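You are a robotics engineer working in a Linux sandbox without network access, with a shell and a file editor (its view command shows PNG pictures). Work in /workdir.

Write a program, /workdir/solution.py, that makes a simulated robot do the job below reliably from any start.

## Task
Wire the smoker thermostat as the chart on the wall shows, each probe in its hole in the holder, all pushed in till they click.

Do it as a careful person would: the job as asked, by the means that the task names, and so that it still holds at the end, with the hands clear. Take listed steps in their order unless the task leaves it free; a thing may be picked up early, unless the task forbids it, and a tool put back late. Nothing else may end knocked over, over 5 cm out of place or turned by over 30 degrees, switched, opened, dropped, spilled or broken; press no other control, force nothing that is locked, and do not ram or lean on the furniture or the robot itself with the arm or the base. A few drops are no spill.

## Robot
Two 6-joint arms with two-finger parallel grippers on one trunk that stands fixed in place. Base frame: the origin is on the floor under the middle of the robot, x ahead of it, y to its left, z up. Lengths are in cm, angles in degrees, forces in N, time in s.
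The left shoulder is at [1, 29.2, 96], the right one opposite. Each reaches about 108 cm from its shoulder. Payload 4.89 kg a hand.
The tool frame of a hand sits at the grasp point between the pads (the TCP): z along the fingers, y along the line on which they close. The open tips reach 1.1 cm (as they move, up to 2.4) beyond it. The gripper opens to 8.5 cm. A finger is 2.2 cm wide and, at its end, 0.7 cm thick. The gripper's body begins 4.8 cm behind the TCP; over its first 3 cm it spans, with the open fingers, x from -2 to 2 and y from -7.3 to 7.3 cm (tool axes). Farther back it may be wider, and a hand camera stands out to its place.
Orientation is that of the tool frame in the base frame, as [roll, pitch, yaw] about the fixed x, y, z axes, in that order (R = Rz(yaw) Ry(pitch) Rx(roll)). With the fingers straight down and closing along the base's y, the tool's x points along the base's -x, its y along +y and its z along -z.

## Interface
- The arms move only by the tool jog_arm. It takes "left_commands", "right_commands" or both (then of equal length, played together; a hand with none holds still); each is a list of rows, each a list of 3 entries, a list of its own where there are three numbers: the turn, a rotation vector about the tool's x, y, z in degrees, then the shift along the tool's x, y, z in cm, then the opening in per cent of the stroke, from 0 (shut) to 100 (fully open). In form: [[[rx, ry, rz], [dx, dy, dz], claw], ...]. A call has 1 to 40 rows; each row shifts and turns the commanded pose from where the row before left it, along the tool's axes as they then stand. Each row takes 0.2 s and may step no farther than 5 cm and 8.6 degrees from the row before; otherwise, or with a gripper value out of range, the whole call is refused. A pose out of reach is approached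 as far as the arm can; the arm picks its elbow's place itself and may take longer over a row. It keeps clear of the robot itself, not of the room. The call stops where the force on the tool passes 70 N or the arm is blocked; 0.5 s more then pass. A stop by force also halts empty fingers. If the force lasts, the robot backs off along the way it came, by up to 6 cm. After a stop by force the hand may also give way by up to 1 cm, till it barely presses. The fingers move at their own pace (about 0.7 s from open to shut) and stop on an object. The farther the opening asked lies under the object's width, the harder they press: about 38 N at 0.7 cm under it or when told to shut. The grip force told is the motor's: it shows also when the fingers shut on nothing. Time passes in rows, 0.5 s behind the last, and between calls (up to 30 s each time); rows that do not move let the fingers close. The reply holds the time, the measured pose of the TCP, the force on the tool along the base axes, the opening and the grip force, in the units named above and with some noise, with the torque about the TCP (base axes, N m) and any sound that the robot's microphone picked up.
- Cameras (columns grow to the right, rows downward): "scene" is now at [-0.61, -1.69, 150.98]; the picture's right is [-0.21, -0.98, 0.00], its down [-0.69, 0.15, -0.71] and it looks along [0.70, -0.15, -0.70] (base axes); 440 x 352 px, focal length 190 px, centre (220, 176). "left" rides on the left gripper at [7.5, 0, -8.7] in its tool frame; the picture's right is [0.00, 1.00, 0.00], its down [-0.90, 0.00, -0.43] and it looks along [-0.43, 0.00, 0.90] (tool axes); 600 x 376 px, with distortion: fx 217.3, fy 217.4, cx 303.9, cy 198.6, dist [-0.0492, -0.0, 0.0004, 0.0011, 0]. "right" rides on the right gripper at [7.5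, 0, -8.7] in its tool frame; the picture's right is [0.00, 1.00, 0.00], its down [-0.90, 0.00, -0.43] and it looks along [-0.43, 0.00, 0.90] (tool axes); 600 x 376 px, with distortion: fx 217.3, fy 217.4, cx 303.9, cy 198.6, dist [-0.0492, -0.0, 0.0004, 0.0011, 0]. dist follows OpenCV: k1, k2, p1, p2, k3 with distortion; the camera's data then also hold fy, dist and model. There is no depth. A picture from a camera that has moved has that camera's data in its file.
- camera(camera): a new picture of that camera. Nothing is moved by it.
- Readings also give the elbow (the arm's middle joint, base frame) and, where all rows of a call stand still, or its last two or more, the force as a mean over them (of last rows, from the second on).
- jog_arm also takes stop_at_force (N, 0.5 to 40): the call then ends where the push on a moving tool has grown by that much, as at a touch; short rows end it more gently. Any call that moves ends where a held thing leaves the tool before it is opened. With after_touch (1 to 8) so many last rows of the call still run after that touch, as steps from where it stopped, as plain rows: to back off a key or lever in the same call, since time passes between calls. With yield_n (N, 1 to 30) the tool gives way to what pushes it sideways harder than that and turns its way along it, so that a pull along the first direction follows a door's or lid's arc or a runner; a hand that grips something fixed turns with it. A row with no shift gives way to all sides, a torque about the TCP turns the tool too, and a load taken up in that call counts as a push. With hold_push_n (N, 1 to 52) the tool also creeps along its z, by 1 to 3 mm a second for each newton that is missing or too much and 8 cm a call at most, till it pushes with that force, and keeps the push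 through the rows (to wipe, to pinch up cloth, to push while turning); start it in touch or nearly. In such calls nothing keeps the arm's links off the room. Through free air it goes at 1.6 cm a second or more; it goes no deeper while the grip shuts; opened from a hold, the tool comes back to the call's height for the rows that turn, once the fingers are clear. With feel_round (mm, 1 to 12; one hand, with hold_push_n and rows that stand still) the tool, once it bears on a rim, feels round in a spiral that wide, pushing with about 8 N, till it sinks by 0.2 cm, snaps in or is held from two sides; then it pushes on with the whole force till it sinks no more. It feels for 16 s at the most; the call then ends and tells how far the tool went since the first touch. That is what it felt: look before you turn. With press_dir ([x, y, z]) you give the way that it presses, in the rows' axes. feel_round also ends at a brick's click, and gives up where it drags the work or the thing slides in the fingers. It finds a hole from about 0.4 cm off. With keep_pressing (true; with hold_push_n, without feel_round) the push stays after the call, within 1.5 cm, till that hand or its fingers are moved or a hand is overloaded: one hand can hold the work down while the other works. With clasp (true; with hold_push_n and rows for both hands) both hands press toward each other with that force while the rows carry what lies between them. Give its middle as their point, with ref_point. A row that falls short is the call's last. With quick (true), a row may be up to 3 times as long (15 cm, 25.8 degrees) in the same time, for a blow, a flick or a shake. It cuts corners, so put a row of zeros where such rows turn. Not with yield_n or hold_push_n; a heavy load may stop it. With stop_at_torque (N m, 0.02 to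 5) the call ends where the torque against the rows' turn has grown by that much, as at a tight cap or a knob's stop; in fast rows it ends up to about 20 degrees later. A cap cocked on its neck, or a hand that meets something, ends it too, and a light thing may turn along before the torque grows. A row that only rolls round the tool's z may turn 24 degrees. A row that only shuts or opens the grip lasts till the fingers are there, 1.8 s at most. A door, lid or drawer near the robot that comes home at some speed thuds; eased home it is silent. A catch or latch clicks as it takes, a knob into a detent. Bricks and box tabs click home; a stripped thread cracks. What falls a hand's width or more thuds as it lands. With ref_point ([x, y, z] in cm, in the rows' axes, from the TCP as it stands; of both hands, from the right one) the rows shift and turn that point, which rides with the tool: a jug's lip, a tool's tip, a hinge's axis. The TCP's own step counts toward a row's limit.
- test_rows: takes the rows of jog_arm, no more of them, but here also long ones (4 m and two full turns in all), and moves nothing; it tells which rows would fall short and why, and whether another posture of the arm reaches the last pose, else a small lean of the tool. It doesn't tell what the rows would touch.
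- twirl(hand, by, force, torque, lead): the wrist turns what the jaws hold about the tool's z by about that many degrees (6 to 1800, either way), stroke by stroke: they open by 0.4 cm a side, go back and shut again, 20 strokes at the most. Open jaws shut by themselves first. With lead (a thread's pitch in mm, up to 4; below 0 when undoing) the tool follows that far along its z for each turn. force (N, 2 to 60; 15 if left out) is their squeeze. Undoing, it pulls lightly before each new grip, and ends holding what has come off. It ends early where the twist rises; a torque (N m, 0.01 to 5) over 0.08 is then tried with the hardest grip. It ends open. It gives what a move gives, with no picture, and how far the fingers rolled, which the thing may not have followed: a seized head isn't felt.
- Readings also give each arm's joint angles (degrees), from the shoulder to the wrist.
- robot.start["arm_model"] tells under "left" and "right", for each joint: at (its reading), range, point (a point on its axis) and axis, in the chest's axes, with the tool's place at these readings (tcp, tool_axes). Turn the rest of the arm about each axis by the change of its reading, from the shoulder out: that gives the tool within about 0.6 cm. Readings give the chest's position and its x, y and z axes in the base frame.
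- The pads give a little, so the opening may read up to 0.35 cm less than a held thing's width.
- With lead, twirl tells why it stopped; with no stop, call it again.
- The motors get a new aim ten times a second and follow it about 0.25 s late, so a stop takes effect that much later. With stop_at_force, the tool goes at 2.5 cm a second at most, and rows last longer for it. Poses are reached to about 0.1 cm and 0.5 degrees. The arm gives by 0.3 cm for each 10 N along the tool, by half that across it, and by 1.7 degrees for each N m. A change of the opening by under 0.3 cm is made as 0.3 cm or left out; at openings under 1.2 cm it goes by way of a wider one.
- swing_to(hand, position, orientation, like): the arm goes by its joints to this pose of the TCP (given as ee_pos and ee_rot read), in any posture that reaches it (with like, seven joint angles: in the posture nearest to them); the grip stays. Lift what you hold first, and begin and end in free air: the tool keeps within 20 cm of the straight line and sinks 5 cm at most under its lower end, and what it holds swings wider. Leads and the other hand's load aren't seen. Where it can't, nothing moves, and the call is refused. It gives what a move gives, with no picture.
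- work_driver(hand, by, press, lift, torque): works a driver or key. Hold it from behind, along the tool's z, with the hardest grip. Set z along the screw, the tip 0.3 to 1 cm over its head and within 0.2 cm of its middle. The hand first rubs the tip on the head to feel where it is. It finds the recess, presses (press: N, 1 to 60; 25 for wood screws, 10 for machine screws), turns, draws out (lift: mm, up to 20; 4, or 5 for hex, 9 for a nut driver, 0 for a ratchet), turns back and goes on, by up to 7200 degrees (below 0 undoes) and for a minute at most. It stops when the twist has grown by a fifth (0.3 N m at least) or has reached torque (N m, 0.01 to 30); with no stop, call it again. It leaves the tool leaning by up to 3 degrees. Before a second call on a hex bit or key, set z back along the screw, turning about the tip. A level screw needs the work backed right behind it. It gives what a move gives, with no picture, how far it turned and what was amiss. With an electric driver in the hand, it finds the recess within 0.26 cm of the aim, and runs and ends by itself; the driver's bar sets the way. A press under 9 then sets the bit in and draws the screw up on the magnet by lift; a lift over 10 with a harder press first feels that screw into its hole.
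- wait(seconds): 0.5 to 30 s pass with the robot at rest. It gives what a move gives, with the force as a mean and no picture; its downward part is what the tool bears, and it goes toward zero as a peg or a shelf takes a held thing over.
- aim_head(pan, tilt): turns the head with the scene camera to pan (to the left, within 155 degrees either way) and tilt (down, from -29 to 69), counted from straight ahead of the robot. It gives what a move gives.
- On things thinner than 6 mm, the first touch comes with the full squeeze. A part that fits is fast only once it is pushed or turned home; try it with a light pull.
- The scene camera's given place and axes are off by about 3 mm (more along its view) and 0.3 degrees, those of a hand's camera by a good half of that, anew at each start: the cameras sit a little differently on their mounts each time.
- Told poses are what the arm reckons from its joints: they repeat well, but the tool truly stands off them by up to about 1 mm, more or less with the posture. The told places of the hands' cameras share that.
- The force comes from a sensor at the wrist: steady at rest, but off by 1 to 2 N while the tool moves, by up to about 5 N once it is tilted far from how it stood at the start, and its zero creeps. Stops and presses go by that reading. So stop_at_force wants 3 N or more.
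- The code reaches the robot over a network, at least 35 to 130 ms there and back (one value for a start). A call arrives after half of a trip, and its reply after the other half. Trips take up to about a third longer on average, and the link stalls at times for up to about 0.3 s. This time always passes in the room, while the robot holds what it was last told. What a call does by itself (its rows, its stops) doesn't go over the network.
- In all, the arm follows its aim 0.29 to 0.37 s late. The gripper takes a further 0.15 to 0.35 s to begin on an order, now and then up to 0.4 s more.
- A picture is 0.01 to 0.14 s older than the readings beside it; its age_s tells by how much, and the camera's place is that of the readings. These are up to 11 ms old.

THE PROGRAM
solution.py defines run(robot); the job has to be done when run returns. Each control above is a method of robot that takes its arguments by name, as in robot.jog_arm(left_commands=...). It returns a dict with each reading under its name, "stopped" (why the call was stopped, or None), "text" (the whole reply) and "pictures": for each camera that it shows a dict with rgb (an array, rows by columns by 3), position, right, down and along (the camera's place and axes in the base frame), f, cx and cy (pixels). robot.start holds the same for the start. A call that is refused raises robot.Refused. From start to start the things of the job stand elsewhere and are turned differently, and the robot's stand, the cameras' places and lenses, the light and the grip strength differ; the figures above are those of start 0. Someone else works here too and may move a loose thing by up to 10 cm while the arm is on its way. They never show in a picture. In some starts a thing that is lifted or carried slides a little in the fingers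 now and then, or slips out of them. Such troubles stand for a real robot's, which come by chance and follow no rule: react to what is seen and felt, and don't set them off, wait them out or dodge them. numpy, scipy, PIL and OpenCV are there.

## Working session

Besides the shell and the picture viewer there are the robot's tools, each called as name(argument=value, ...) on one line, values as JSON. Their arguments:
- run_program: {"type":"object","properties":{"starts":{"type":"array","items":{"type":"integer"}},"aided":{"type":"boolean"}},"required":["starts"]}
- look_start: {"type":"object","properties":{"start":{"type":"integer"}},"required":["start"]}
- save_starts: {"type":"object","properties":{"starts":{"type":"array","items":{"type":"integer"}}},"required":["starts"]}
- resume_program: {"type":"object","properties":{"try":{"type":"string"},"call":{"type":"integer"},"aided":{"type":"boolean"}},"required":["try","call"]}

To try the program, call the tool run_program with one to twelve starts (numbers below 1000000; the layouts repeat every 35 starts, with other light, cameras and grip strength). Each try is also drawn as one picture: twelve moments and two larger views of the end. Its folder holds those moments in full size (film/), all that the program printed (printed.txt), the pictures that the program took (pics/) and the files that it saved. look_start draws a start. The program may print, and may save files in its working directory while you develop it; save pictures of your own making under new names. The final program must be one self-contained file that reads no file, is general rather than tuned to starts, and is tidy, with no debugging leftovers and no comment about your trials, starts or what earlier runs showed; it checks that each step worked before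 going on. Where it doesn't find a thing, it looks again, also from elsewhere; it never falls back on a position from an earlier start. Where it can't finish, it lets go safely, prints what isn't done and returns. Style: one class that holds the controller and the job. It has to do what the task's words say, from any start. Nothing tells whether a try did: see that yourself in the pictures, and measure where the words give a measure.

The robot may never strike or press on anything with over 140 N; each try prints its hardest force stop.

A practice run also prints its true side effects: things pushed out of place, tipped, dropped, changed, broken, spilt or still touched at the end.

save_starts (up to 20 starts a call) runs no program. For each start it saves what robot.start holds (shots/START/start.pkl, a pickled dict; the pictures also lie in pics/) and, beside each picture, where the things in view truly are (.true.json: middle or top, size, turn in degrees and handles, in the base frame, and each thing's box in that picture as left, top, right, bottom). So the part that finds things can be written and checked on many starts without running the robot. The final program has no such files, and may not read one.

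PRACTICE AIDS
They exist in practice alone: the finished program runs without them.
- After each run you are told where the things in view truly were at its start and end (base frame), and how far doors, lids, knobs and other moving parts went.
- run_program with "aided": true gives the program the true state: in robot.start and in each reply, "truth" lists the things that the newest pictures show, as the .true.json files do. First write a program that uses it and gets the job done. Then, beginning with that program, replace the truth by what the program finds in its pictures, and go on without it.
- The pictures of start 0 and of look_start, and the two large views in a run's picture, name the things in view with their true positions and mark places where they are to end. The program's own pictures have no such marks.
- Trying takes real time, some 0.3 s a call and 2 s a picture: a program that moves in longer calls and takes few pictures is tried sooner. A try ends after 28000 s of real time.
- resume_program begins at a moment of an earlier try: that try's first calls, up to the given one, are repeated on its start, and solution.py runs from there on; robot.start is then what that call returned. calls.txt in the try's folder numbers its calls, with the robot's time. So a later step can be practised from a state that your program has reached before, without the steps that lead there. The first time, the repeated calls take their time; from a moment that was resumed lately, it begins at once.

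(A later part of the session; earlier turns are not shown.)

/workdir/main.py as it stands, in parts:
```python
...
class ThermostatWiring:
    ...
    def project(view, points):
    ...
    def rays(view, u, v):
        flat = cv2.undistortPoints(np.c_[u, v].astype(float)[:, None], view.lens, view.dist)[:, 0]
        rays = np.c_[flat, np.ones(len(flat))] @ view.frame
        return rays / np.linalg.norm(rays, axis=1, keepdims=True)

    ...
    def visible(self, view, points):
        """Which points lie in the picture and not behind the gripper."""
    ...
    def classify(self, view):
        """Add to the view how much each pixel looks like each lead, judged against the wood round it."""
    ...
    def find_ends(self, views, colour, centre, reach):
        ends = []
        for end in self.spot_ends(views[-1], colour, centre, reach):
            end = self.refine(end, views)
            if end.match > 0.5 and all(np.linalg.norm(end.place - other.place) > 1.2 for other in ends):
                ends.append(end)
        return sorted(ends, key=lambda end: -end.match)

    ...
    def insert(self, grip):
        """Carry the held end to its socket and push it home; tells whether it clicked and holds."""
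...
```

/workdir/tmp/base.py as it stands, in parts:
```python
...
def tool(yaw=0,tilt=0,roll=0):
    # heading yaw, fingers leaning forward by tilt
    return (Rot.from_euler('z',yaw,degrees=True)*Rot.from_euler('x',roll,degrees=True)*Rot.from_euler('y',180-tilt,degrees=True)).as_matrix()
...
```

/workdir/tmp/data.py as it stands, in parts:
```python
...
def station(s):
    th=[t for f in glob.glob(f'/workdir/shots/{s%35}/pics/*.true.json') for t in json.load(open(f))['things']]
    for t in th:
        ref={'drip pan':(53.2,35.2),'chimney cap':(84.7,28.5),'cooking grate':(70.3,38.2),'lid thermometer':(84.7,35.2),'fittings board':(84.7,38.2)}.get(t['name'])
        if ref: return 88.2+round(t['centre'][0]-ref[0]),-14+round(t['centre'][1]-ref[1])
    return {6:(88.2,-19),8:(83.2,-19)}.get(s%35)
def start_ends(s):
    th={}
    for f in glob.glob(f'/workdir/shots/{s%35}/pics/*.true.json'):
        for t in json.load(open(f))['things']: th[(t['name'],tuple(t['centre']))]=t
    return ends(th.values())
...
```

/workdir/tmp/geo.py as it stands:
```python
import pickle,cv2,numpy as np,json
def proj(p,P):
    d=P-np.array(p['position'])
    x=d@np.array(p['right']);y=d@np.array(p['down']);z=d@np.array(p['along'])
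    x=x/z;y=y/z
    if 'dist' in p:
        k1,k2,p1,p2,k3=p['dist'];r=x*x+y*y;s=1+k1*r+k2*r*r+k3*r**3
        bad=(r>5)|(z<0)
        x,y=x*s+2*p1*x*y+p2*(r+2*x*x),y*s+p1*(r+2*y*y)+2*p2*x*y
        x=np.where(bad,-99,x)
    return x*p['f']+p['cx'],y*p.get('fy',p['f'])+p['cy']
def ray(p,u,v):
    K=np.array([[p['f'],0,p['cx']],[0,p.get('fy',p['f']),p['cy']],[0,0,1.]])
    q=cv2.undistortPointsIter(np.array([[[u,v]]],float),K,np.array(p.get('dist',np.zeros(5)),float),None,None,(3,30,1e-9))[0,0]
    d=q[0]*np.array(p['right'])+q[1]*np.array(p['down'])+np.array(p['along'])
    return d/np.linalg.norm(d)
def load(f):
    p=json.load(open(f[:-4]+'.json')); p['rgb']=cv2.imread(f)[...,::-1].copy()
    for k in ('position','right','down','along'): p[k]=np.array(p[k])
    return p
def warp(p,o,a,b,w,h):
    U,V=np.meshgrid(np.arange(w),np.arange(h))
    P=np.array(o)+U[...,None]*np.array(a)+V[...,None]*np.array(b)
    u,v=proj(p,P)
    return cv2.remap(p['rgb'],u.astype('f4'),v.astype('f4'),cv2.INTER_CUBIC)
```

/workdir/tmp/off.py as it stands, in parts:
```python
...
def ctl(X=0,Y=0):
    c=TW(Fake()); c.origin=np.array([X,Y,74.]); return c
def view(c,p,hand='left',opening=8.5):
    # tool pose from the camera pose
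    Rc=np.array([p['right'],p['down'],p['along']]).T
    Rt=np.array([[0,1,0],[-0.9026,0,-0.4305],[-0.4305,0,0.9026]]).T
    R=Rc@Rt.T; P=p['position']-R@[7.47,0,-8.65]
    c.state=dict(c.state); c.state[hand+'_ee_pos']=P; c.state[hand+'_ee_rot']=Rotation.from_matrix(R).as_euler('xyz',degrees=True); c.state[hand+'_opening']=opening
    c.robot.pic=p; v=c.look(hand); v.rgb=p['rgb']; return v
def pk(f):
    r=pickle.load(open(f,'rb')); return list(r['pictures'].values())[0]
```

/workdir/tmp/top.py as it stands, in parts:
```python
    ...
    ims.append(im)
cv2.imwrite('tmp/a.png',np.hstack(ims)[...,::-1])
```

```bash
cd /workdir && cat -n main.py | sed -n 420,790p
```

```text
   420	                for i, j in sorted(peaks, key=lambda peak: -best[tuple(peak)])[:4]]
   421	
   422	    def cover(self, eye, rays, place, axis, blur):
   423	        """How far the handle, the boot and the start of the cable each fill the pixels with these rays."""
   424	        cos = rays @ axis
   425	        sin = np.sqrt(np.maximum(1 - cos ** 2, 1e-4))
   426	        across = np.abs(np.cross(rays, axis) @ (eye - place)) / sin
   427	        along = ((eye - place) @ axis - cos * (rays @ (eye - place))) / sin
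   428	
   429	        def rod(first, last, radius):
   430	            cap = np.abs(cos) * np.sqrt(np.maximum(radius ** 2 - across ** 2, 1e-3))
   431	            past = np.abs(along - sin * (first + last) / 2) - sin * (last - first) / 2 - cap
   432	            return (1 - np.tanh((across - radius) / blur)) * (1 - np.tanh(past / blur)) / 4
   433	
   434	        rear = -self.HANDLE - self.BOOT
   435	        handle, boot = rod(-self.HANDLE, self.HANDLE, self.HANDLE_RADIUS), rod(rear, -self.HANDLE, self.BOOT_RADIUS)
   436	        cable = rod(rear - 0.8, rear, self.CABLE_RADIUS)
   437	        if (eye - place) @ axis < -self.HANDLE:
   438	            return handle * (1 - boot) * (1 - cable), boot * (1 - cable), cable
   439	        return handle, boot * (1 - handle), cable * (1 - boot) * (1 - handle)
   440	
   441	    def refine(self, end, views):
   442	        """Fit the end's outline to the views; with one view it is taken to lie flat."""
   443	        patches = []
   444	        for view in views:
   445	            depth = np.linalg.norm(end.place - view.eye)
   446	            (u, v), radius = self.project(view, end.place), int(4.0 * view.lens[0, 0] / depth)
   447	            rows, columns = np.mgrid[-radius:radius + 1, -radius:radius + 1].reshape(2, -1) + [[int(v)], [int(u)]]
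   448	            rays = self.rays(view, columns, rows)
   449	            wanted = np.sum(self.cover(view.eye, rays, end.place, self.direction(end.heading), 0.45), axis=0) > 0.03
   450	            wanted &= self.visible(view, view.eye + rays * depth)
   451	            wanted &= (rows >= 0) & (columns >= 0) & (rows < view.dark.shape[0]) & (columns < view.dark.shape[1])
   452	            pixels = rows[wanted], columns[wanted]
   453	            patches.append((view.eye, rays[wanted], view.paint[end.colour][pixels], view.dark[pixels],
   454	                            1.2 * depth / view.lens[0, 0]))
   455	        stiffness = 100.0 if len(views) == 1 else 0.5
   456	
   457	        def misfit(guess):
   458	            errors = [stiffness * np.array([4 * (guess[2] - self.HANDLE_RADIUS), guess[4] / 4])]
   459	            for eye, rays, paint, dark, blur in patches:
   460	                handle, boot, cable = self.cover(eye, rays, guess[:3], self.direction(*guess[3:]), blur)
   461	                if end.colour == "black":
   462	                    errors.append(handle + boot + cable - paint)
   463	                else:
   464	                    errors += [handle + cable - paint, 0.5 * (boot - dark) * (1 - handle)]
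   465	            return np.concatenate(errors)
   466	
   467	        fit = least_squares(misfit, [*end.place, end.heading, end.pitch], x_scale=[1, 1, 1, 20, 20], max_nfev=20).x
   468	        eye, rays, paint, _, blur = patches[-1]
   469	        handle, boot, cable = self.cover(eye, rays, fit[:3], self.direction(*fit[3:]), blur)
   470	        inside, outside = handle > 0.7, handle + boot + cable < 0.05
   471	        match = paint[inside].mean() - paint[outside].mean() if inside.sum() > 20 and outside.any() else 0.0
   472	        end = SimpleNamespace(colour=end.colour, place=fit[:3], heading=self.wrap(fit[3]), pitch=fit[4], match=match)
   473	        end.long_pin = self.long_pin(views[-1], end)
   474	        return end
   475	
   476	    def long_pin(self, view, end):
   477	        """How clearly a probe's thin grey rod stands out ahead of the handle."""
   478	        along, across = np.linspace(3.2, 6.0, 12)[:, None, None], np.array([-0.6, 0.0, 0.6])[:, None]
   479	        best = 0.0
   480	        for heading in end.heading + np.arange(-8, 9):
   481	            points = end.place + along * self.direction(heading, end.pitch) + across * self.direction(heading + 90)
   482	            right, middle, left = self.sample(view, view.grey, points).T
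   483	            best = max(best, np.percentile(middle - np.minimum(left, right), 30))
   484	        return best
   485	
   486	    def find_ends(self, views, colour, centre, reach):
   487	        ends = []
   488	        for end in self.spot_ends(views[-1], colour, centre, reach):
   489	            end = self.refine(end, views)
   490	            if end.match > 0.5 and all(np.linalg.norm(end.place - other.place) > 1.2 for other in ends):
   491	                ends.append(end)
   492	        return sorted(ends, key=lambda end: -end.match)
   493	
   494	    def trace_cable(self, view, end):
   495	        """Places and headings along the cable behind an end, a centimetre apart."""
   496	        place = end.place - (self.HANDLE + self.BOOT) * self.direction(end.heading)
   497	        heading, trace = end.heading, []
   498	        bends = np.arange(-30, 31, 5)
   499	        for count in range(14):
   500	            place[2] = max(self.CABLE_RADIUS, self.HANDLE_RADIUS - 0.15 * (count + 1))
   501	            ways = np.array([-self.direction(heading + bend) for bend in bends])
   502	            ahead = place + ways[:, None] * np.linspace(0.4, 1.6, 5)[:, None]
   503	            fit = (self.sample(view, view.paint[end.colour], ahead) * self.visible(view, ahead)).mean(1)
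   504	            best = np.argmax(fit - np.abs(bends) / 300)
   505	            if fit[best] < 0.15:
   506	                break
   507	            place, heading = place + ways[best], self.wrap(heading + bends[best])
   508	            trace.append((place.copy(), heading))
   509	        return trace
   510	
   511	    def survey(self, hand, x, y):
   512	        self.travel(hand, np.array([x, y, self.CRUISE]), self.attitude(0, 3))
   513	        return self.classify(self.look(hand))
   514	
   515	    def nearer_hand(self, y):
   516	        return "left" if y + self.origin[1] > -4 else "right"
   517	
   518	    def search(self, colour, count):
   519	        """Look from one place after another till that many loose ends of the lead are in view."""
   520	        middle = np.mean([self.SOCKETS[name][0] for name in self.CHART[colour]])
   521	        best = None, []
   522	        for x, y in ((-12, middle), (-3, middle - 14), (-17, middle + 13), (-17, middle - 8), (-3, middle + 20)):
   523	            y = np.clip(y, -26, 34)
   524	            view = self.survey(self.nearer_hand(y), x, y)
   525	            ends = self.find_ends([view], colour, np.array([x, y]), 34)[:count]
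   526	            best = max(best, (view, ends), key=lambda found: len(found[1]))
   527	            if len(ends) == count:
   528	                break
   529	        return best
   530	
   531	    # ------------------------------------------------------------------ choosing a grip
   532	
   533	    def crowding(self, view, place, heading, along, across):
   534	        """The share of a patch of bench, given along and across a heading, that leads take up."""
   535	        points = (np.array([place[0], place[1], 0.3]) + np.reshape(along, (-1, 1, 1)) * self.direction(heading)
   536	                  + np.reshape(across, (-1, 1)) * self.direction(heading + 90))
   537	        return np.mean(self.sample(view, view.clutter, points) * self.visible(view, points))
   538	
   539	    def grips(self, view, end):
   540	        """Ways to take an end by its handle or cable, each with what speaks against it."""
   541	        flat = abs(end.pitch) < 6 and end.place[2] < self.HANDLE_RADIUS + 0.3
   542	        handle = end.place - self.GRIP_BACK * self.direction(end.heading, end.pitch)
   543	        handle[2] = self.HANDLE_RADIUS if flat else max(handle[2], self.HANDLE_RADIUS)
   544	        holds = [(handle, end.heading, 0.0, skew, roll) for skew, roll in product((0, -15, 15, -30, 30), (0, -10, 10))]
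   545	        holds += [(place, heading, 3.5 + count, 0, 0)
   546	                  for count, (place, heading) in enumerate(self.trace_cable(view, end)) if count % 2]
   547	        for (place, heading, behind, skew, roll), flip, opening in product(holds, (0, 180), (3.0, 2.2)):
   548	            radius = self.CABLE_RADIUS if behind else self.HANDLE_RADIUS
   549	            if opening < 2.0 + abs(skew) / 30:
   550	                continue
   551	            swept = np.linspace(radius + 0.35, opening / 2 + 0.8, 6)
   552	            crowd = self.crowding(view, place, heading + skew, np.linspace(-1.2, 1.2, 9), np.r_[-swept, swept])
   553	            for tilt in (3.0,) if behind else (self.TILT, 0.0, 30.0):
   554	                rotation = self.attitude(heading + skew + flip, tilt, roll)
   555	                lowest = (self.hull(opening) @ rotation[2]).min()
   556	                depth = max((place[2] + lowest - 0.06) / rotation[2, 2], 1.6)
   557	                if depth > self.FINGER_REACH + 0.15:
   558	                    continue
   559	                direct = flat and not behind and not flip and tilt == self.TILT
   560	                cost = (0 if direct else 6 + 0.15 * behind + 2 * bool(behind) + flip / 180) + abs(skew) / 10
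   561	                yield SimpleNamespace(
   562	                    end=end, place=place, behind=behind, flip=flip, tilt=tilt, opening=opening, direct=direct,
   563	                    heading=self.wrap(heading + skew + flip), rotation=rotation, position=place - depth * rotation[:, 2],
   564	                    cost=cost + abs(roll) / 8 + 0.5 * (3.0 - opening) + 25 * crowd)
   565	
   566	    def plan(self, view, choices, daring, hands):
   567	        """The best grip for any of the (end, socket) choices that an arm can carry out, or None."""
   568	        options = []
   569	        for end, socket in choices:
   570	            for grip in self.grips(view, end):
   571	                grip.socket = socket
   572	                grip.cost += abs(end.place[1] - self.SOCKETS[socket][0]) / 10 + daring * self.random.random()
   573	                options.append(grip)
   574	        seat = self.attitude(0, self.TILT)
   575	        at_socket = {(hand, socket): self.arm_cost(hand, self.socket_place(socket) - [2.3, 0, -2.1], seat)
   576	                     for hand, (_, socket) in product(hands, choices)}
   577	        best = None
   578	        for grip in sorted(options, key=lambda grip: grip.cost):
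   579	            if best and grip.cost >= best.cost:
   580	                break
   581	            hover = grip.position + [0, 0, self.HOVER]
   582	            room = min(self.hand_clearance(position, grip.rotation, grip.opening)
   583	                       for position in np.linspace(grip.position, hover, 4))
   584	            if room < 0.35:
   585	                continue
   586	            for hand in hands:
   587	                cost = grip.cost + max(0.0, 1.0 - room) + 0.7 * (hand != self.working)
   588	                cost += max(self.arm_cost(hand, position, grip.rotation) for position in (grip.position, hover + [0, 0, 6]))
   589	                direct = grip.direct and np.isfinite(at_socket[hand, grip.socket])
   590	                cost += at_socket[hand, grip.socket] if direct else 6 * grip.direct
   591	                if cost < (best.cost if best else np.inf):
   592	                    best = SimpleNamespace(**{**vars(grip), "hand": hand, "cost": cost, "direct": direct})
   593	        return best
   594	
   595	    # ------------------------------------------------------------------ handling
   596	
   597	    def holding(self, hand):
   598	        return self.state[hand + "_opening"] > 0.9
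   599	
   600	    def approach(self, overview, grip, daring):
   601	        """Hover over the end and look again till the grip agrees with a close view; gives that grip or None."""
   602	        hand = grip.hand
   603	        for _ in range(3):
   604	            self.set_opening(hand, grip.opening)
   605	            hover = grip.position + [0, 0, self.HOVER]
   606	            if self.pose(hand)[0][2] > 14.5:
   607	                arrived = self.travel(hand, hover, grip.rotation)
   608	            else:
   609	                arrived = self.move(hand, hover, grip.rotation, guard=self.GUARD)
   610	            if not arrived:
   611	                return None
   612	            view = self.classify(self.look(hand))
   613	            ends = self.find_ends([view], grip.end.colour, grip.end.place, 2.5)
   614	            if not ends:
   615	                return grip if grip.behind and self.crowding(view, grip.place, 0, [-0.2, 0, 0.2], [-0.2, 0, 0.2]) > 0.3 else None
   616	            end = ends[0]
   617	            both = self.refine(end, [overview, view])
   618	            if both.match > end.match - 0.05 and np.linalg.norm(both.place - end.place) < 3:
   619	                end = both
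   620	            pin = self.SOCKETS[grip.socket][1]
   621	            if pin != self.BARREL and not self.seated & set(self.CHART[end.colour]):
   622	                grip.socket = self.CHART[end.colour][int(end.long_pin > 0.08)]
   623	            better = self.plan(view, [(end, grip.socket)], daring, [hand])
   624	            if better is None:
   625	                return None
   626	            turn = Rotation.from_matrix(better.rotation @ grip.rotation.T).magnitude()
   627	            near = np.linalg.norm(better.position - grip.position) < 1.5 and turn < np.radians(25)
   628	            grip = better
   629	            if near or daring:
   630	                return grip
   631	            self.rise(hand)
   632	        return None
   633	
   634	    def pick(self, grip):
   635	        """Close the fingers on the planned place; tells whether they hold what was meant."""
   636	        hand = grip.hand
   637	        self.set_opening(hand, grip.opening)
   638	        if not self.move(hand, grip.position + [0, 0, self.HOVER - 1.5], grip.rotation, guard=self.GUARD):
   639	            return False
   640	        if self.move(hand, grip.position + [0, 0, 1.6], guard=self.TOUCH):
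   641	            self.move(hand, grip.position, guard=self.TOUCH, step=0.25)
   642	        if self.pose(hand)[0][2] > grip.position[2] + 0.45:
   643	            return False
   644	        self.set_opening(hand, 0.0)
   645	        width = self.state[hand + "_opening"]
   646	        if not (0.1 < width < 0.6 if grip.behind else 1.05 < width < 1.85):
   647	            self.set_opening(hand, grip.opening)
   648	            return False
   649	        # The pads centre the plug and line it up; the rest follows from where it lay.
   650	        position, rotation = self.pose(hand)
   651	        grip.held = (grip.place - position) @ rotation * [1, 0, 1]
   652	        axis = self.direction(grip.heading) @ rotation
   653	        grip.tilt = np.degrees(np.arctan2(axis[2], -axis[0]))
   654	        return True
   655	
   656	    def carry(self, grip, place, heading, guard=None, step=3.0):
   657	        """Bring the held point of the lead to a place, with the hand at that heading."""
   658	        rotation = self.attitude(heading, grip.tilt)
   659	        return self.move(grip.hand, place - rotation @ grip.held, rotation, guard or self.GUARD, step)
   660	
   661	    def held_place(self, grip):
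   662	        position, rotation = self.pose(grip.hand)
   663	        return position + rotation @ grip.held
   664	
   665	    def lift_clear(self, grip, height):
   666	        """Raise what is held and draw it back to where it can turn without meeting the devices."""
   667	        place, pin = self.held_place(grip), self.SOCKETS[grip.socket][1]
   668	        back = min(0.0, -(pin + grip.behind + 4.0) - place[0])
   669	        if abs(grip.heading) > 30:
   670	            back = min(back, -11.0 - place[0])
   671	        if back < 0 and place[2] < 2:
   672	            if not (self.shift(grip.hand, [0, 0, 1.5], guard=self.GUARD) and self.shift(grip.hand, [back, 0, 0], guard=self.GUARD)):
   673	                return False
   674	            back = 0.0
   675	        return self.shift(grip.hand, [back, 0, height - self.held_place(grip)[2]], guard=self.GUARD)
   676	
   677	    def put_down(self, view, grip):
   678	        """Lay the held end on a free patch of bench near its socket, pointing at the devices if it can."""
   679	        hand, (y, pin) = grip.hand, self.SOCKETS[grip.socket]
   680	        heading = np.clip(self.wrap(grip.heading), -0.0, 0.0) if not grip.flip else np.copysign(100.0, grip.heading)
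   681	        rotation = self.attitude(heading, grip.tilt)
   682	        spots = []
   683	        for dx, dy in product(np.arange(-21, -pin - 5, 2.0), np.arange(-30, 31, 1.5)):
   684	            spot = np.array([dx, y + dy, self.HANDLE_RADIUS])
   685	            crowd = self.crowding(view, spot, heading + grip.flip, np.arange(-3, pin + 2, 0.3), np.arange(-2.6, 2.7, 0.3))
   686	            place = spot - grip.behind * self.direction(heading + grip.flip)
   687	            place[2] = grip.place[2] if grip.behind else self.HANDLE_RADIUS
   688	            if place[0] > -26 and -40 < place[1] < 33:
   689	                spots.append((60 * crowd + np.hypot(dx + pin + 9, dy) / 5 + self.random.random(), place))
   690	        for _, place in sorted(spots, key=lambda spot: spot[0]):
   691	            position = place - rotation @ grip.held
   692	            if self.hand_clearance(position, rotation, 3.0) > 1 and self.arm_cost(hand, position, rotation) < 3:
   693	                if self.lift_clear(grip, 3.5) and self.carry(grip, place + [0, 0, 2.8], heading):
   694	                    self.carry(grip, place + [0, 0, 0.05], heading, self.TOUCH, 0.3)
   695	                    break
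   696	                self.shift(hand, [0, 0, self.HANDLE_RADIUS + 0.1 - self.held_place(grip)[2]], guard=self.TOUCH, step=0.3)
   697	                break
   698	        self.set_opening(hand, 3.0)
   699	
   700	    def insert(self, grip):
   701	        """Carry the held end to its socket and push it home; tells whether it clicked and holds."""
   702	        hand, pin = grip.hand, self.SOCKETS[grip.socket][1]
   703	        # Where the held point is when the pin's tip is at the socket's mouth.
   704	        mouth = self.socket_place(grip.socket) + self.socket_shift[hand] - [self.GRIP_BACK + self.HANDLE + pin, 0, 0]
   705	        if not (self.lift_clear(grip, self.CARRY) and self.carry(grip, np.array([mouth[0] - 2.3, mouth[1], self.CARRY]), 0)):
   706	            return False
   707	        grip.heading = 0.0
   708	        front = 0.3 * pin - 0.7
   709	        for y, z in self.SEARCH:
   710	            line = mouth + [0, y, z]
   711	            if not (self.holding(hand) and self.carry(grip, line - [0.8, 0, 0], 0)):
   712	                return False
   713	            self.clicked = False
   714	            self.carry(grip, line + [min(pin, 1.5), 0, 0], 0, self.GUARD - 1, 0.15)
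   715	            depth = self.held_place(grip)[0] - mouth[0]
   716	            if depth > front + 0.15 and self.push_home(grip, mouth[0] + pin):
   717	                return True
   718	            front = max(depth, 0.8) if pin == self.PROBE else depth
   719	            self.shift(hand, [mouth[0] - 0.8 - self.held_place(grip)[0], 0, 0], guard=self.PUSH)
   720	        return False
   721	
   722	    def push_home(self, grip, home):
   723	        """Push on till the plug bottoms, then try it with a light pull."""
   724	        hand = grip.hand
   725	        free = home - 1.4 - self.held_place(grip)[0]
   726	        if free > 0.5:
   727	            self.shift(hand, [free, 0, 0], guard=self.GUARD, step=0.3)
   728	        self.shift(hand, [home + 1.2 - self.held_place(grip)[0], 0, 0], guard=self.PUSH, step=0.15)
   729	        if not (self.clicked and self.holding(hand)):
   730	            return False
   731	        start = self.held_place(grip)[0]
   732	        self.shift(hand, [-0.5, 0, 0], guard=4.0, step=0.05)
   733	        return start - self.held_place(grip)[0] < 0.25
   734	
   735	    # ------------------------------------------------------------------ the job
   736	
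   737	    def wire(self, colour):
   738	        """Put both ends of a lead into their sockets."""
   739	        failures = 0
   740	        while failures < 12:
   741	            sockets = [name for name in self.CHART[colour] if name not in self.seated]
   742	            if not sockets:
   743	                return
   744	            view, ends = self.search(colour, len(sockets))
   745	            if self.SOCKETS[sockets[-1]][1] == self.PROBE and len(sockets) == 2:
   746	                ends.sort(key=lambda end: end.long_pin)
   747	                choices = zip(ends, sockets) if len(ends) == 2 else [(end, sockets[int(end.long_pin > 0.08)]) for end in ends]
   748	            else:
   749	                choices = product(ends, sockets)
   750	            daring = 2.0 * max(0, failures - 1)
   751	            grip = self.plan(view, list(choices), daring, list(self.arms))
   752	            grip = grip and self.approach(view, grip, daring)
   753	            if not (grip and self.pick(grip)):
   754	                failures += 1 if ends else 4
   755	            elif grip.direct and self.insert(grip):
   756	                self.set_opening(grip.hand, 2.5)
   757	                self.seated.add(grip.socket)
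   758	                print(f"{colour} lead: clicked into {grip.socket}")
   759	            else:
   760	                failures += 1
   761	                if grip.behind or self.holding(grip.hand):
   762	                    self.put_down(view, grip)
   763	                self.set_opening(grip.hand, 3.0)
   764	
   765	    def run(self):
   766	        try:
   767	            self.locate()
   768	            for colour in self.CHART:
   769	                self.wire(colour)
   770	        except (RuntimeError, self.robot.Refused) as trouble:
   771	            print("stopped:", trouble)
   772	        if self.working:
   773	            self.park(self.working)
   774	        missing = [f"{colour} lead in {name}" for colour, names in self.CHART.items() for name in names
   775	                   if name not in self.seated]
   776	        print("not done: " + ", ".join(missing) if missing else "all five leads are wired")
   777	
   778	
   779	def run(robot):
   780	    ThermostatWiring(robot).run()
```

```bash
cd /workdir && cat tmp/off.py tmp/data.py tmp/t.py tmp/mont.py; ls runs; ls runs/008_start11 | head -50
```

```text
# offline helpers: build views from saved replies
import sys; sys.path[:0]=['/workdir','/workdir/tmp']
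from data import *
import importlib, main
from main import ThermostatWiring as TW
from scipy.spatial.transform import Rotation
np.set_printoptions(precision=2,suppress=True,linewidth=200)
class Fake:
    Refused=ValueError
    def __init__(s): s.start=pickle.load(open('/workdir/shots/0/start.pkl','rb'))
    def camera(s,camera): return {'pictures':{camera:s.pic}}
def ctl(X=0,Y=0):
    c=TW(Fake()); c.origin=np.array([X,Y,74.]); return c
def view(c,p,hand='left',opening=8.5):
    # tool pose from the camera pose
    Rc=np.array([p['right'],p['down'],p['along']]).T
    Rt=np.array([[0,1,0],[-0.9026,0,-0.4305],[-0.4305,0,0.9026]]).T
    R=Rc@Rt.T; P=p['position']-R@[7.47,0,-8.65]
    c.state=dict(c.state); c.state[hand+'_ee_pos']=P; c.state[hand+'_ee_rot']=Rotation.from_matrix(R).as_euler('xyz',degrees=True); c.state[hand+'_opening']=opening
    c.robot.pic=p; v=c.look(hand); v.rgb=p['rgb']; return v
def pk(f):
    r=pickle.load(open(f,'rb')); return list(r['pictures'].values())[0]
import sys,glob,pickle,json,numpy as np
sys.path.insert(0,'/workdir/tmp')
from geo import *
def ends(things):
    o=[]
    for t in things:
        c,k=(t['name'].split()+[''])[:2]
        if k in('plug','probe'):
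            h=np.radians(t['yaw']+90); d=np.array([np.cos(h),np.sin(h),0])
            pin=round(t['size'][2]-4,1)
            o.append(dict(col=c,pin=pin,c=np.array(t['centre'])+d*(1-pin)/2,d=d,h=t['yaw']+90,tilt=t['tilt'],box='box' in t))
    return o
def station(s):
    th=[t for f in glob.glob(f'/workdir/shots/{s%35}/pics/*.true.json') for t in json.load(open(f))['things']]
    for t in th:
        ref={'drip pan':(53.2,35.2),'chimney cap':(84.7,28.5),'cooking grate':(70.3,38.2),'lid thermometer':(84.7,35.2),'fittings board':(84.7,38.2)}.get(t['name'])
        if ref: return 88.2+round(t['centre'][0]-ref[0]),-14+round(t['centre'][1]-ref[1])
    return {6:(88.2,-19),8:(83.2,-19)}.get(s%35)
def start_ends(s):
    th={}
    for f in glob.glob(f'/workdir/shots/{s%35}/pics/*.true.json'):
        for t in json.load(open(f))['things']: th[(t['name'],tuple(t['centre']))]=t
    return ends(th.values())
if __name__=='__main__':
    print({s:station(s) for s in range(35)})
import sys; sys.path.insert(0,'tmp')
from off import *
import time
for s in (0,2,5,11,17,23,25,28):
    X,Y=station(s); c=ctl(); v=view(c,pk(f'runs/008_start{s}/c0.pkl'))
    b=c.find_battery(v); print(s,'battery err',None if b is None else b-[X,Y+26,0],end=' ')
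    if s in (11,23,25):
      for h in ('left','right'):
        c=ctl(X+0.7,Y-0.5); vs=[view(c,pk(f'runs/008_start{s}/h_{h}{i}.pkl')) for i in (0,1)]
        f=c.fit_sockets(vs); print(h,[len(c.find_holes(v)) for v in vs],None if f is None else f+[.7,-.5,0,0],end=' ')
    print()
for s in (0,2,5,11,17,23,25,28):
    X,Y=station(s); c=ctl(X,Y); T=start_ends(s)
    for n in ('o_left0','o_left1','o_right0','o_right1'):
        if s not in (11,23,25) : continue
        v=c.classify(view(c,pk(f'runs/008_start{s}/{n}.pkl')))
        out=[];t0=time.time()
        for col in c.CHART:
            for e in c.find_ends([v],col,v.tool[0],34):
                t=min([t for t in T if t['col']==col],key=lambda t:np.linalg.norm(t['c']-c.origin-e.place))
                out.append(f"{col[:3]}{t['pin']} d{np.linalg.norm(t['c']-c.origin-e.place):.2f} h{c.wrap(e.heading-t['h']):.0f} m{e.match:.2f} p{e.long_pin:.2f}")
        print(s,n,f'{time.time()-t0:.1f}s',' | '.join(out))
import cv2,sys,numpy as np
out=sys.argv[1]; cols=int(sys.argv[2]); sc=float(sys.argv[3])
ims=[]
for f in sys.argv[4:]:
    im=cv2.imread(f); im=cv2.resize(im,None,fx=sc,fy=sc,interpolation=cv2.INTER_CUBIC if sc>1 else cv2.INTER_AREA)
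    cv2.putText(im,f.split('/')[-1][:-4],(5,18),0,0.6,(0,255,255),1); ims.append(im)
h=max(i.shape[0] for i in ims);w=max(i.shape[1] for i in ims)
ims=[cv2.copyMakeBorder(i,0,h-i.shape[0],0,w-i.shape[1],0) for i in ims]
while len(ims)%cols: ims.append(ims[0]*0)
cv2.imwrite(out,np.vstack([np.hstack(ims[i:i+cols]) for i in range(0,len(ims),cols)]))
002_start1
004_start3
005_start3
006_start3
007_start3
008_start0
008_start11
008_start17
008_start2
008_start23
008_start25
008_start28
008_start5
c0.pkl
calls.txt
f_left.pkl
f_right.pkl
film
film.png
h_left0.pkl
h_left1.pkl
h_right0.pkl
h_right1.pkl
n_left.pkl
n_right.pkl
o_left0.pkl
o_left1.pkl
o_right0.pkl
o_right1.pkl
pics
printed.txt
solution.py
```

View /workdir/start0/pics/000_scene.png

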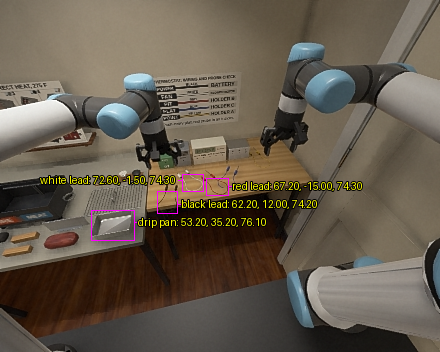

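View /workdir/tmp/a2.png

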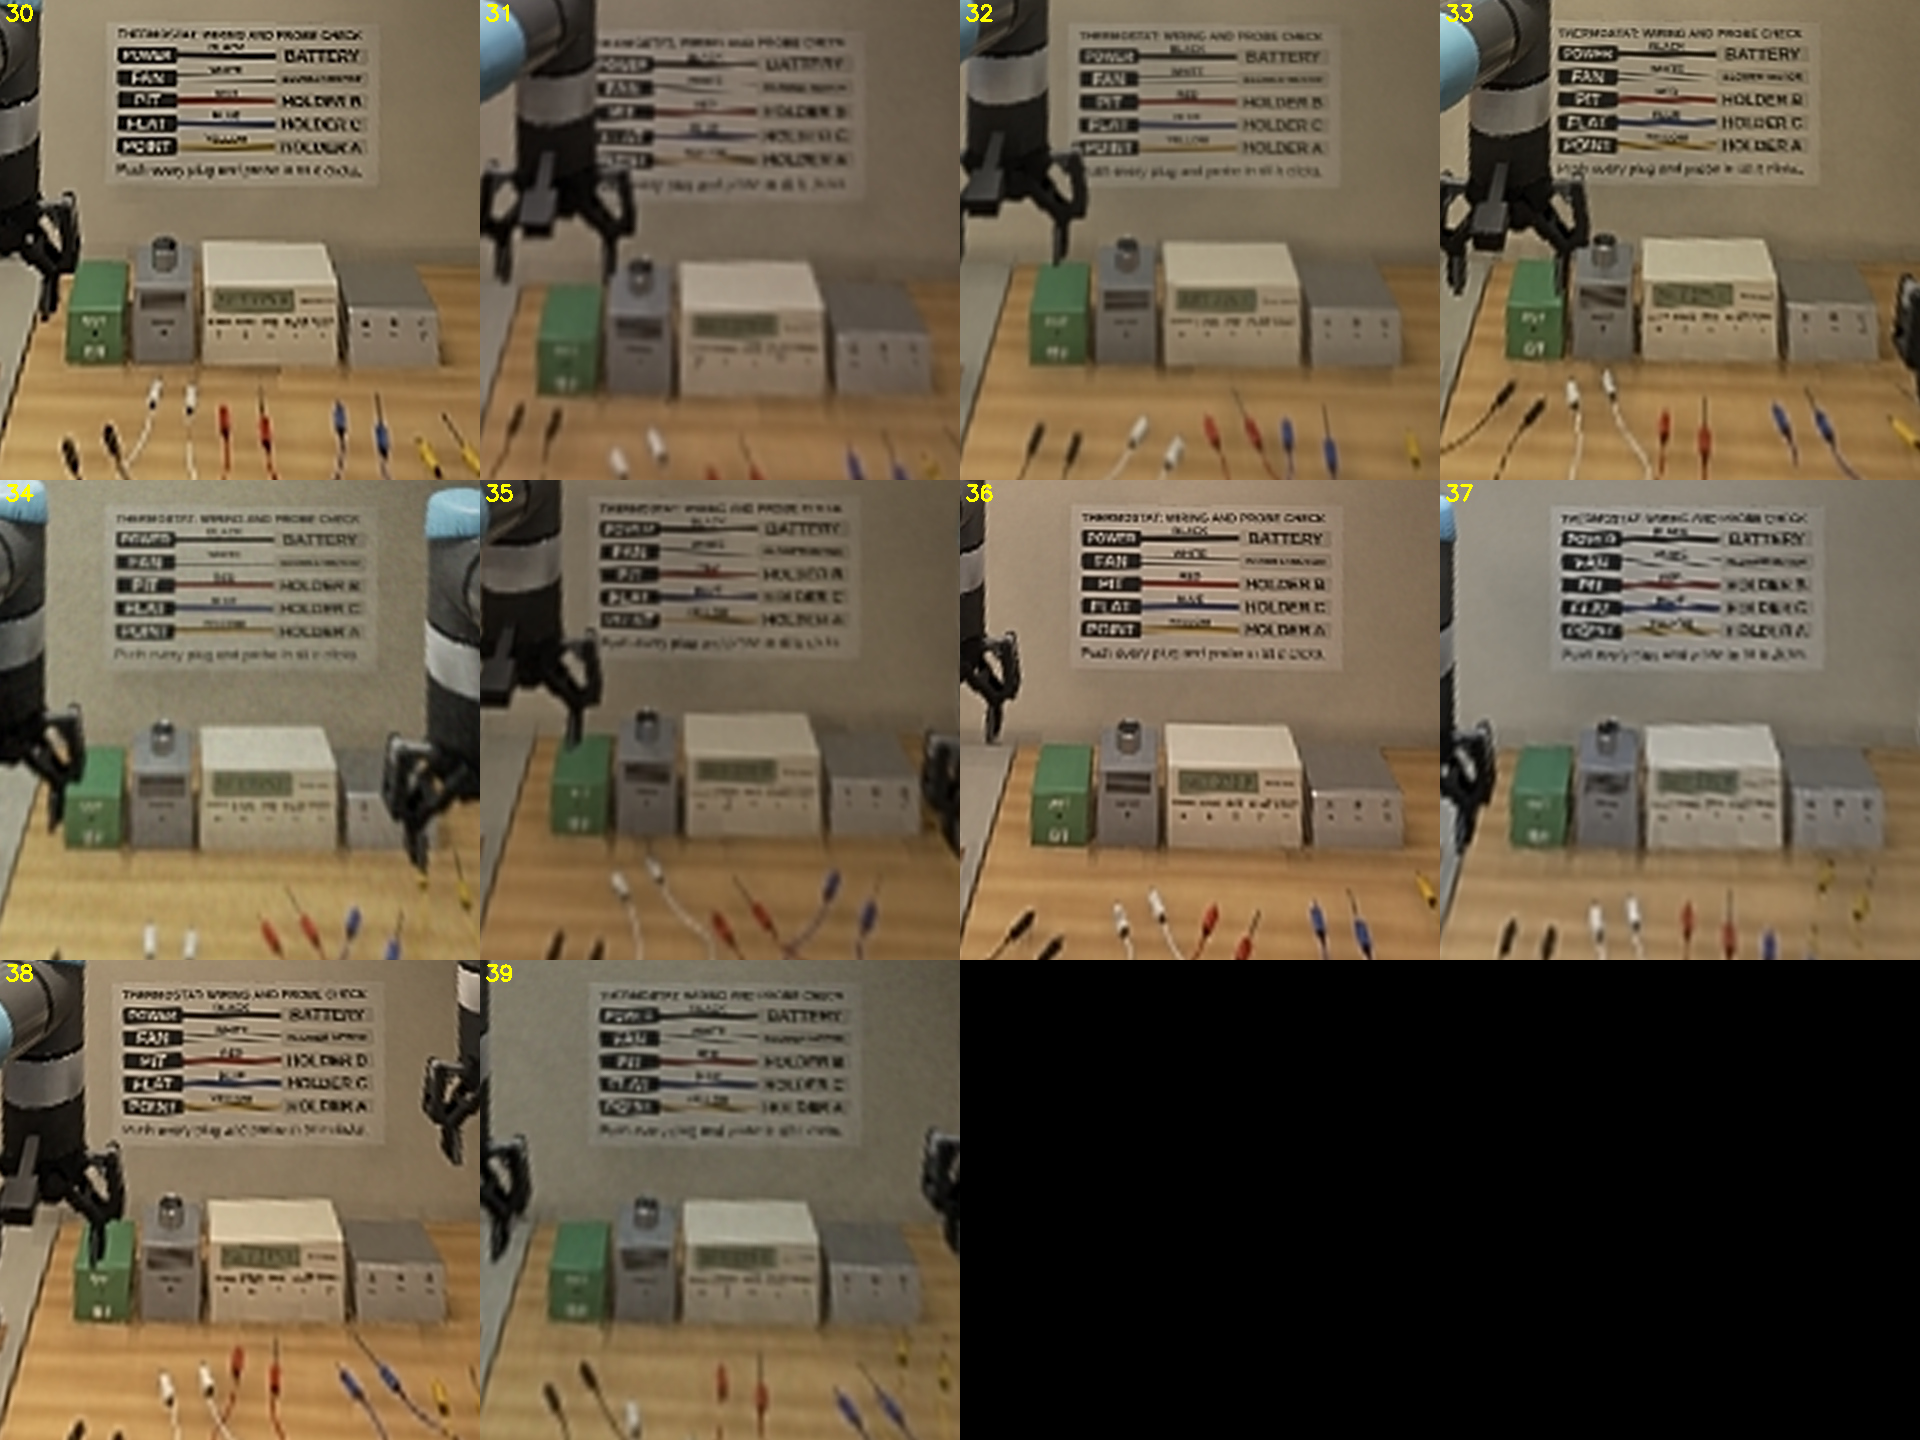

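```bash
cd /workdir && cat > tmp/t2.py <<'EOF'
import sys; sys.path.insert(0,'tmp')
from off import *
import cv2
ims=[]
for s,n in ((11,'o_left0'),(23,'o_right0'),(25,'o_left1')):
    X,Y=station(s); c=ctl(X,Y); T=start_ends(s)
    v=c.classify(view(c,pk(f'runs/008_start{s}/{n}.pkl')))
    im=np.ascontiguousarray(v.rgb[...,::-1]).copy()
    uu,vv=np.meshgrid(np.arange(600),np.arange(376)); r=c.rays(v,uu.ravel(),vv.ravel())
    pts=v.eye+r*40
    vis=c.visible(v,pts).reshape(376,600)
    m=np.dstack([v.paint['white'],vis*0.3,v.paint['black']])*255
    m=m.astype(np.uint8)
    for col in ('white','black'):
        for e in c.find_ends([v],col,v.tool[0],34):
            u,w=c.project(v,e.place)
            cv2.circle(im,(int(u),int(w)),12,(255,0,0) if col=='white' else (0,0,255),1)
            cv2.putText(im,f'{e.match:.2f}',(int(u)+10,int(w)),0,0.4,(0,255,255),1)
    ims.append(np.hstack([im,m]))
cv2.imwrite('tmp/a.png',np.vstack(ims))
EOF
python3 tmp/t2.py
```

```text
(no output)
```

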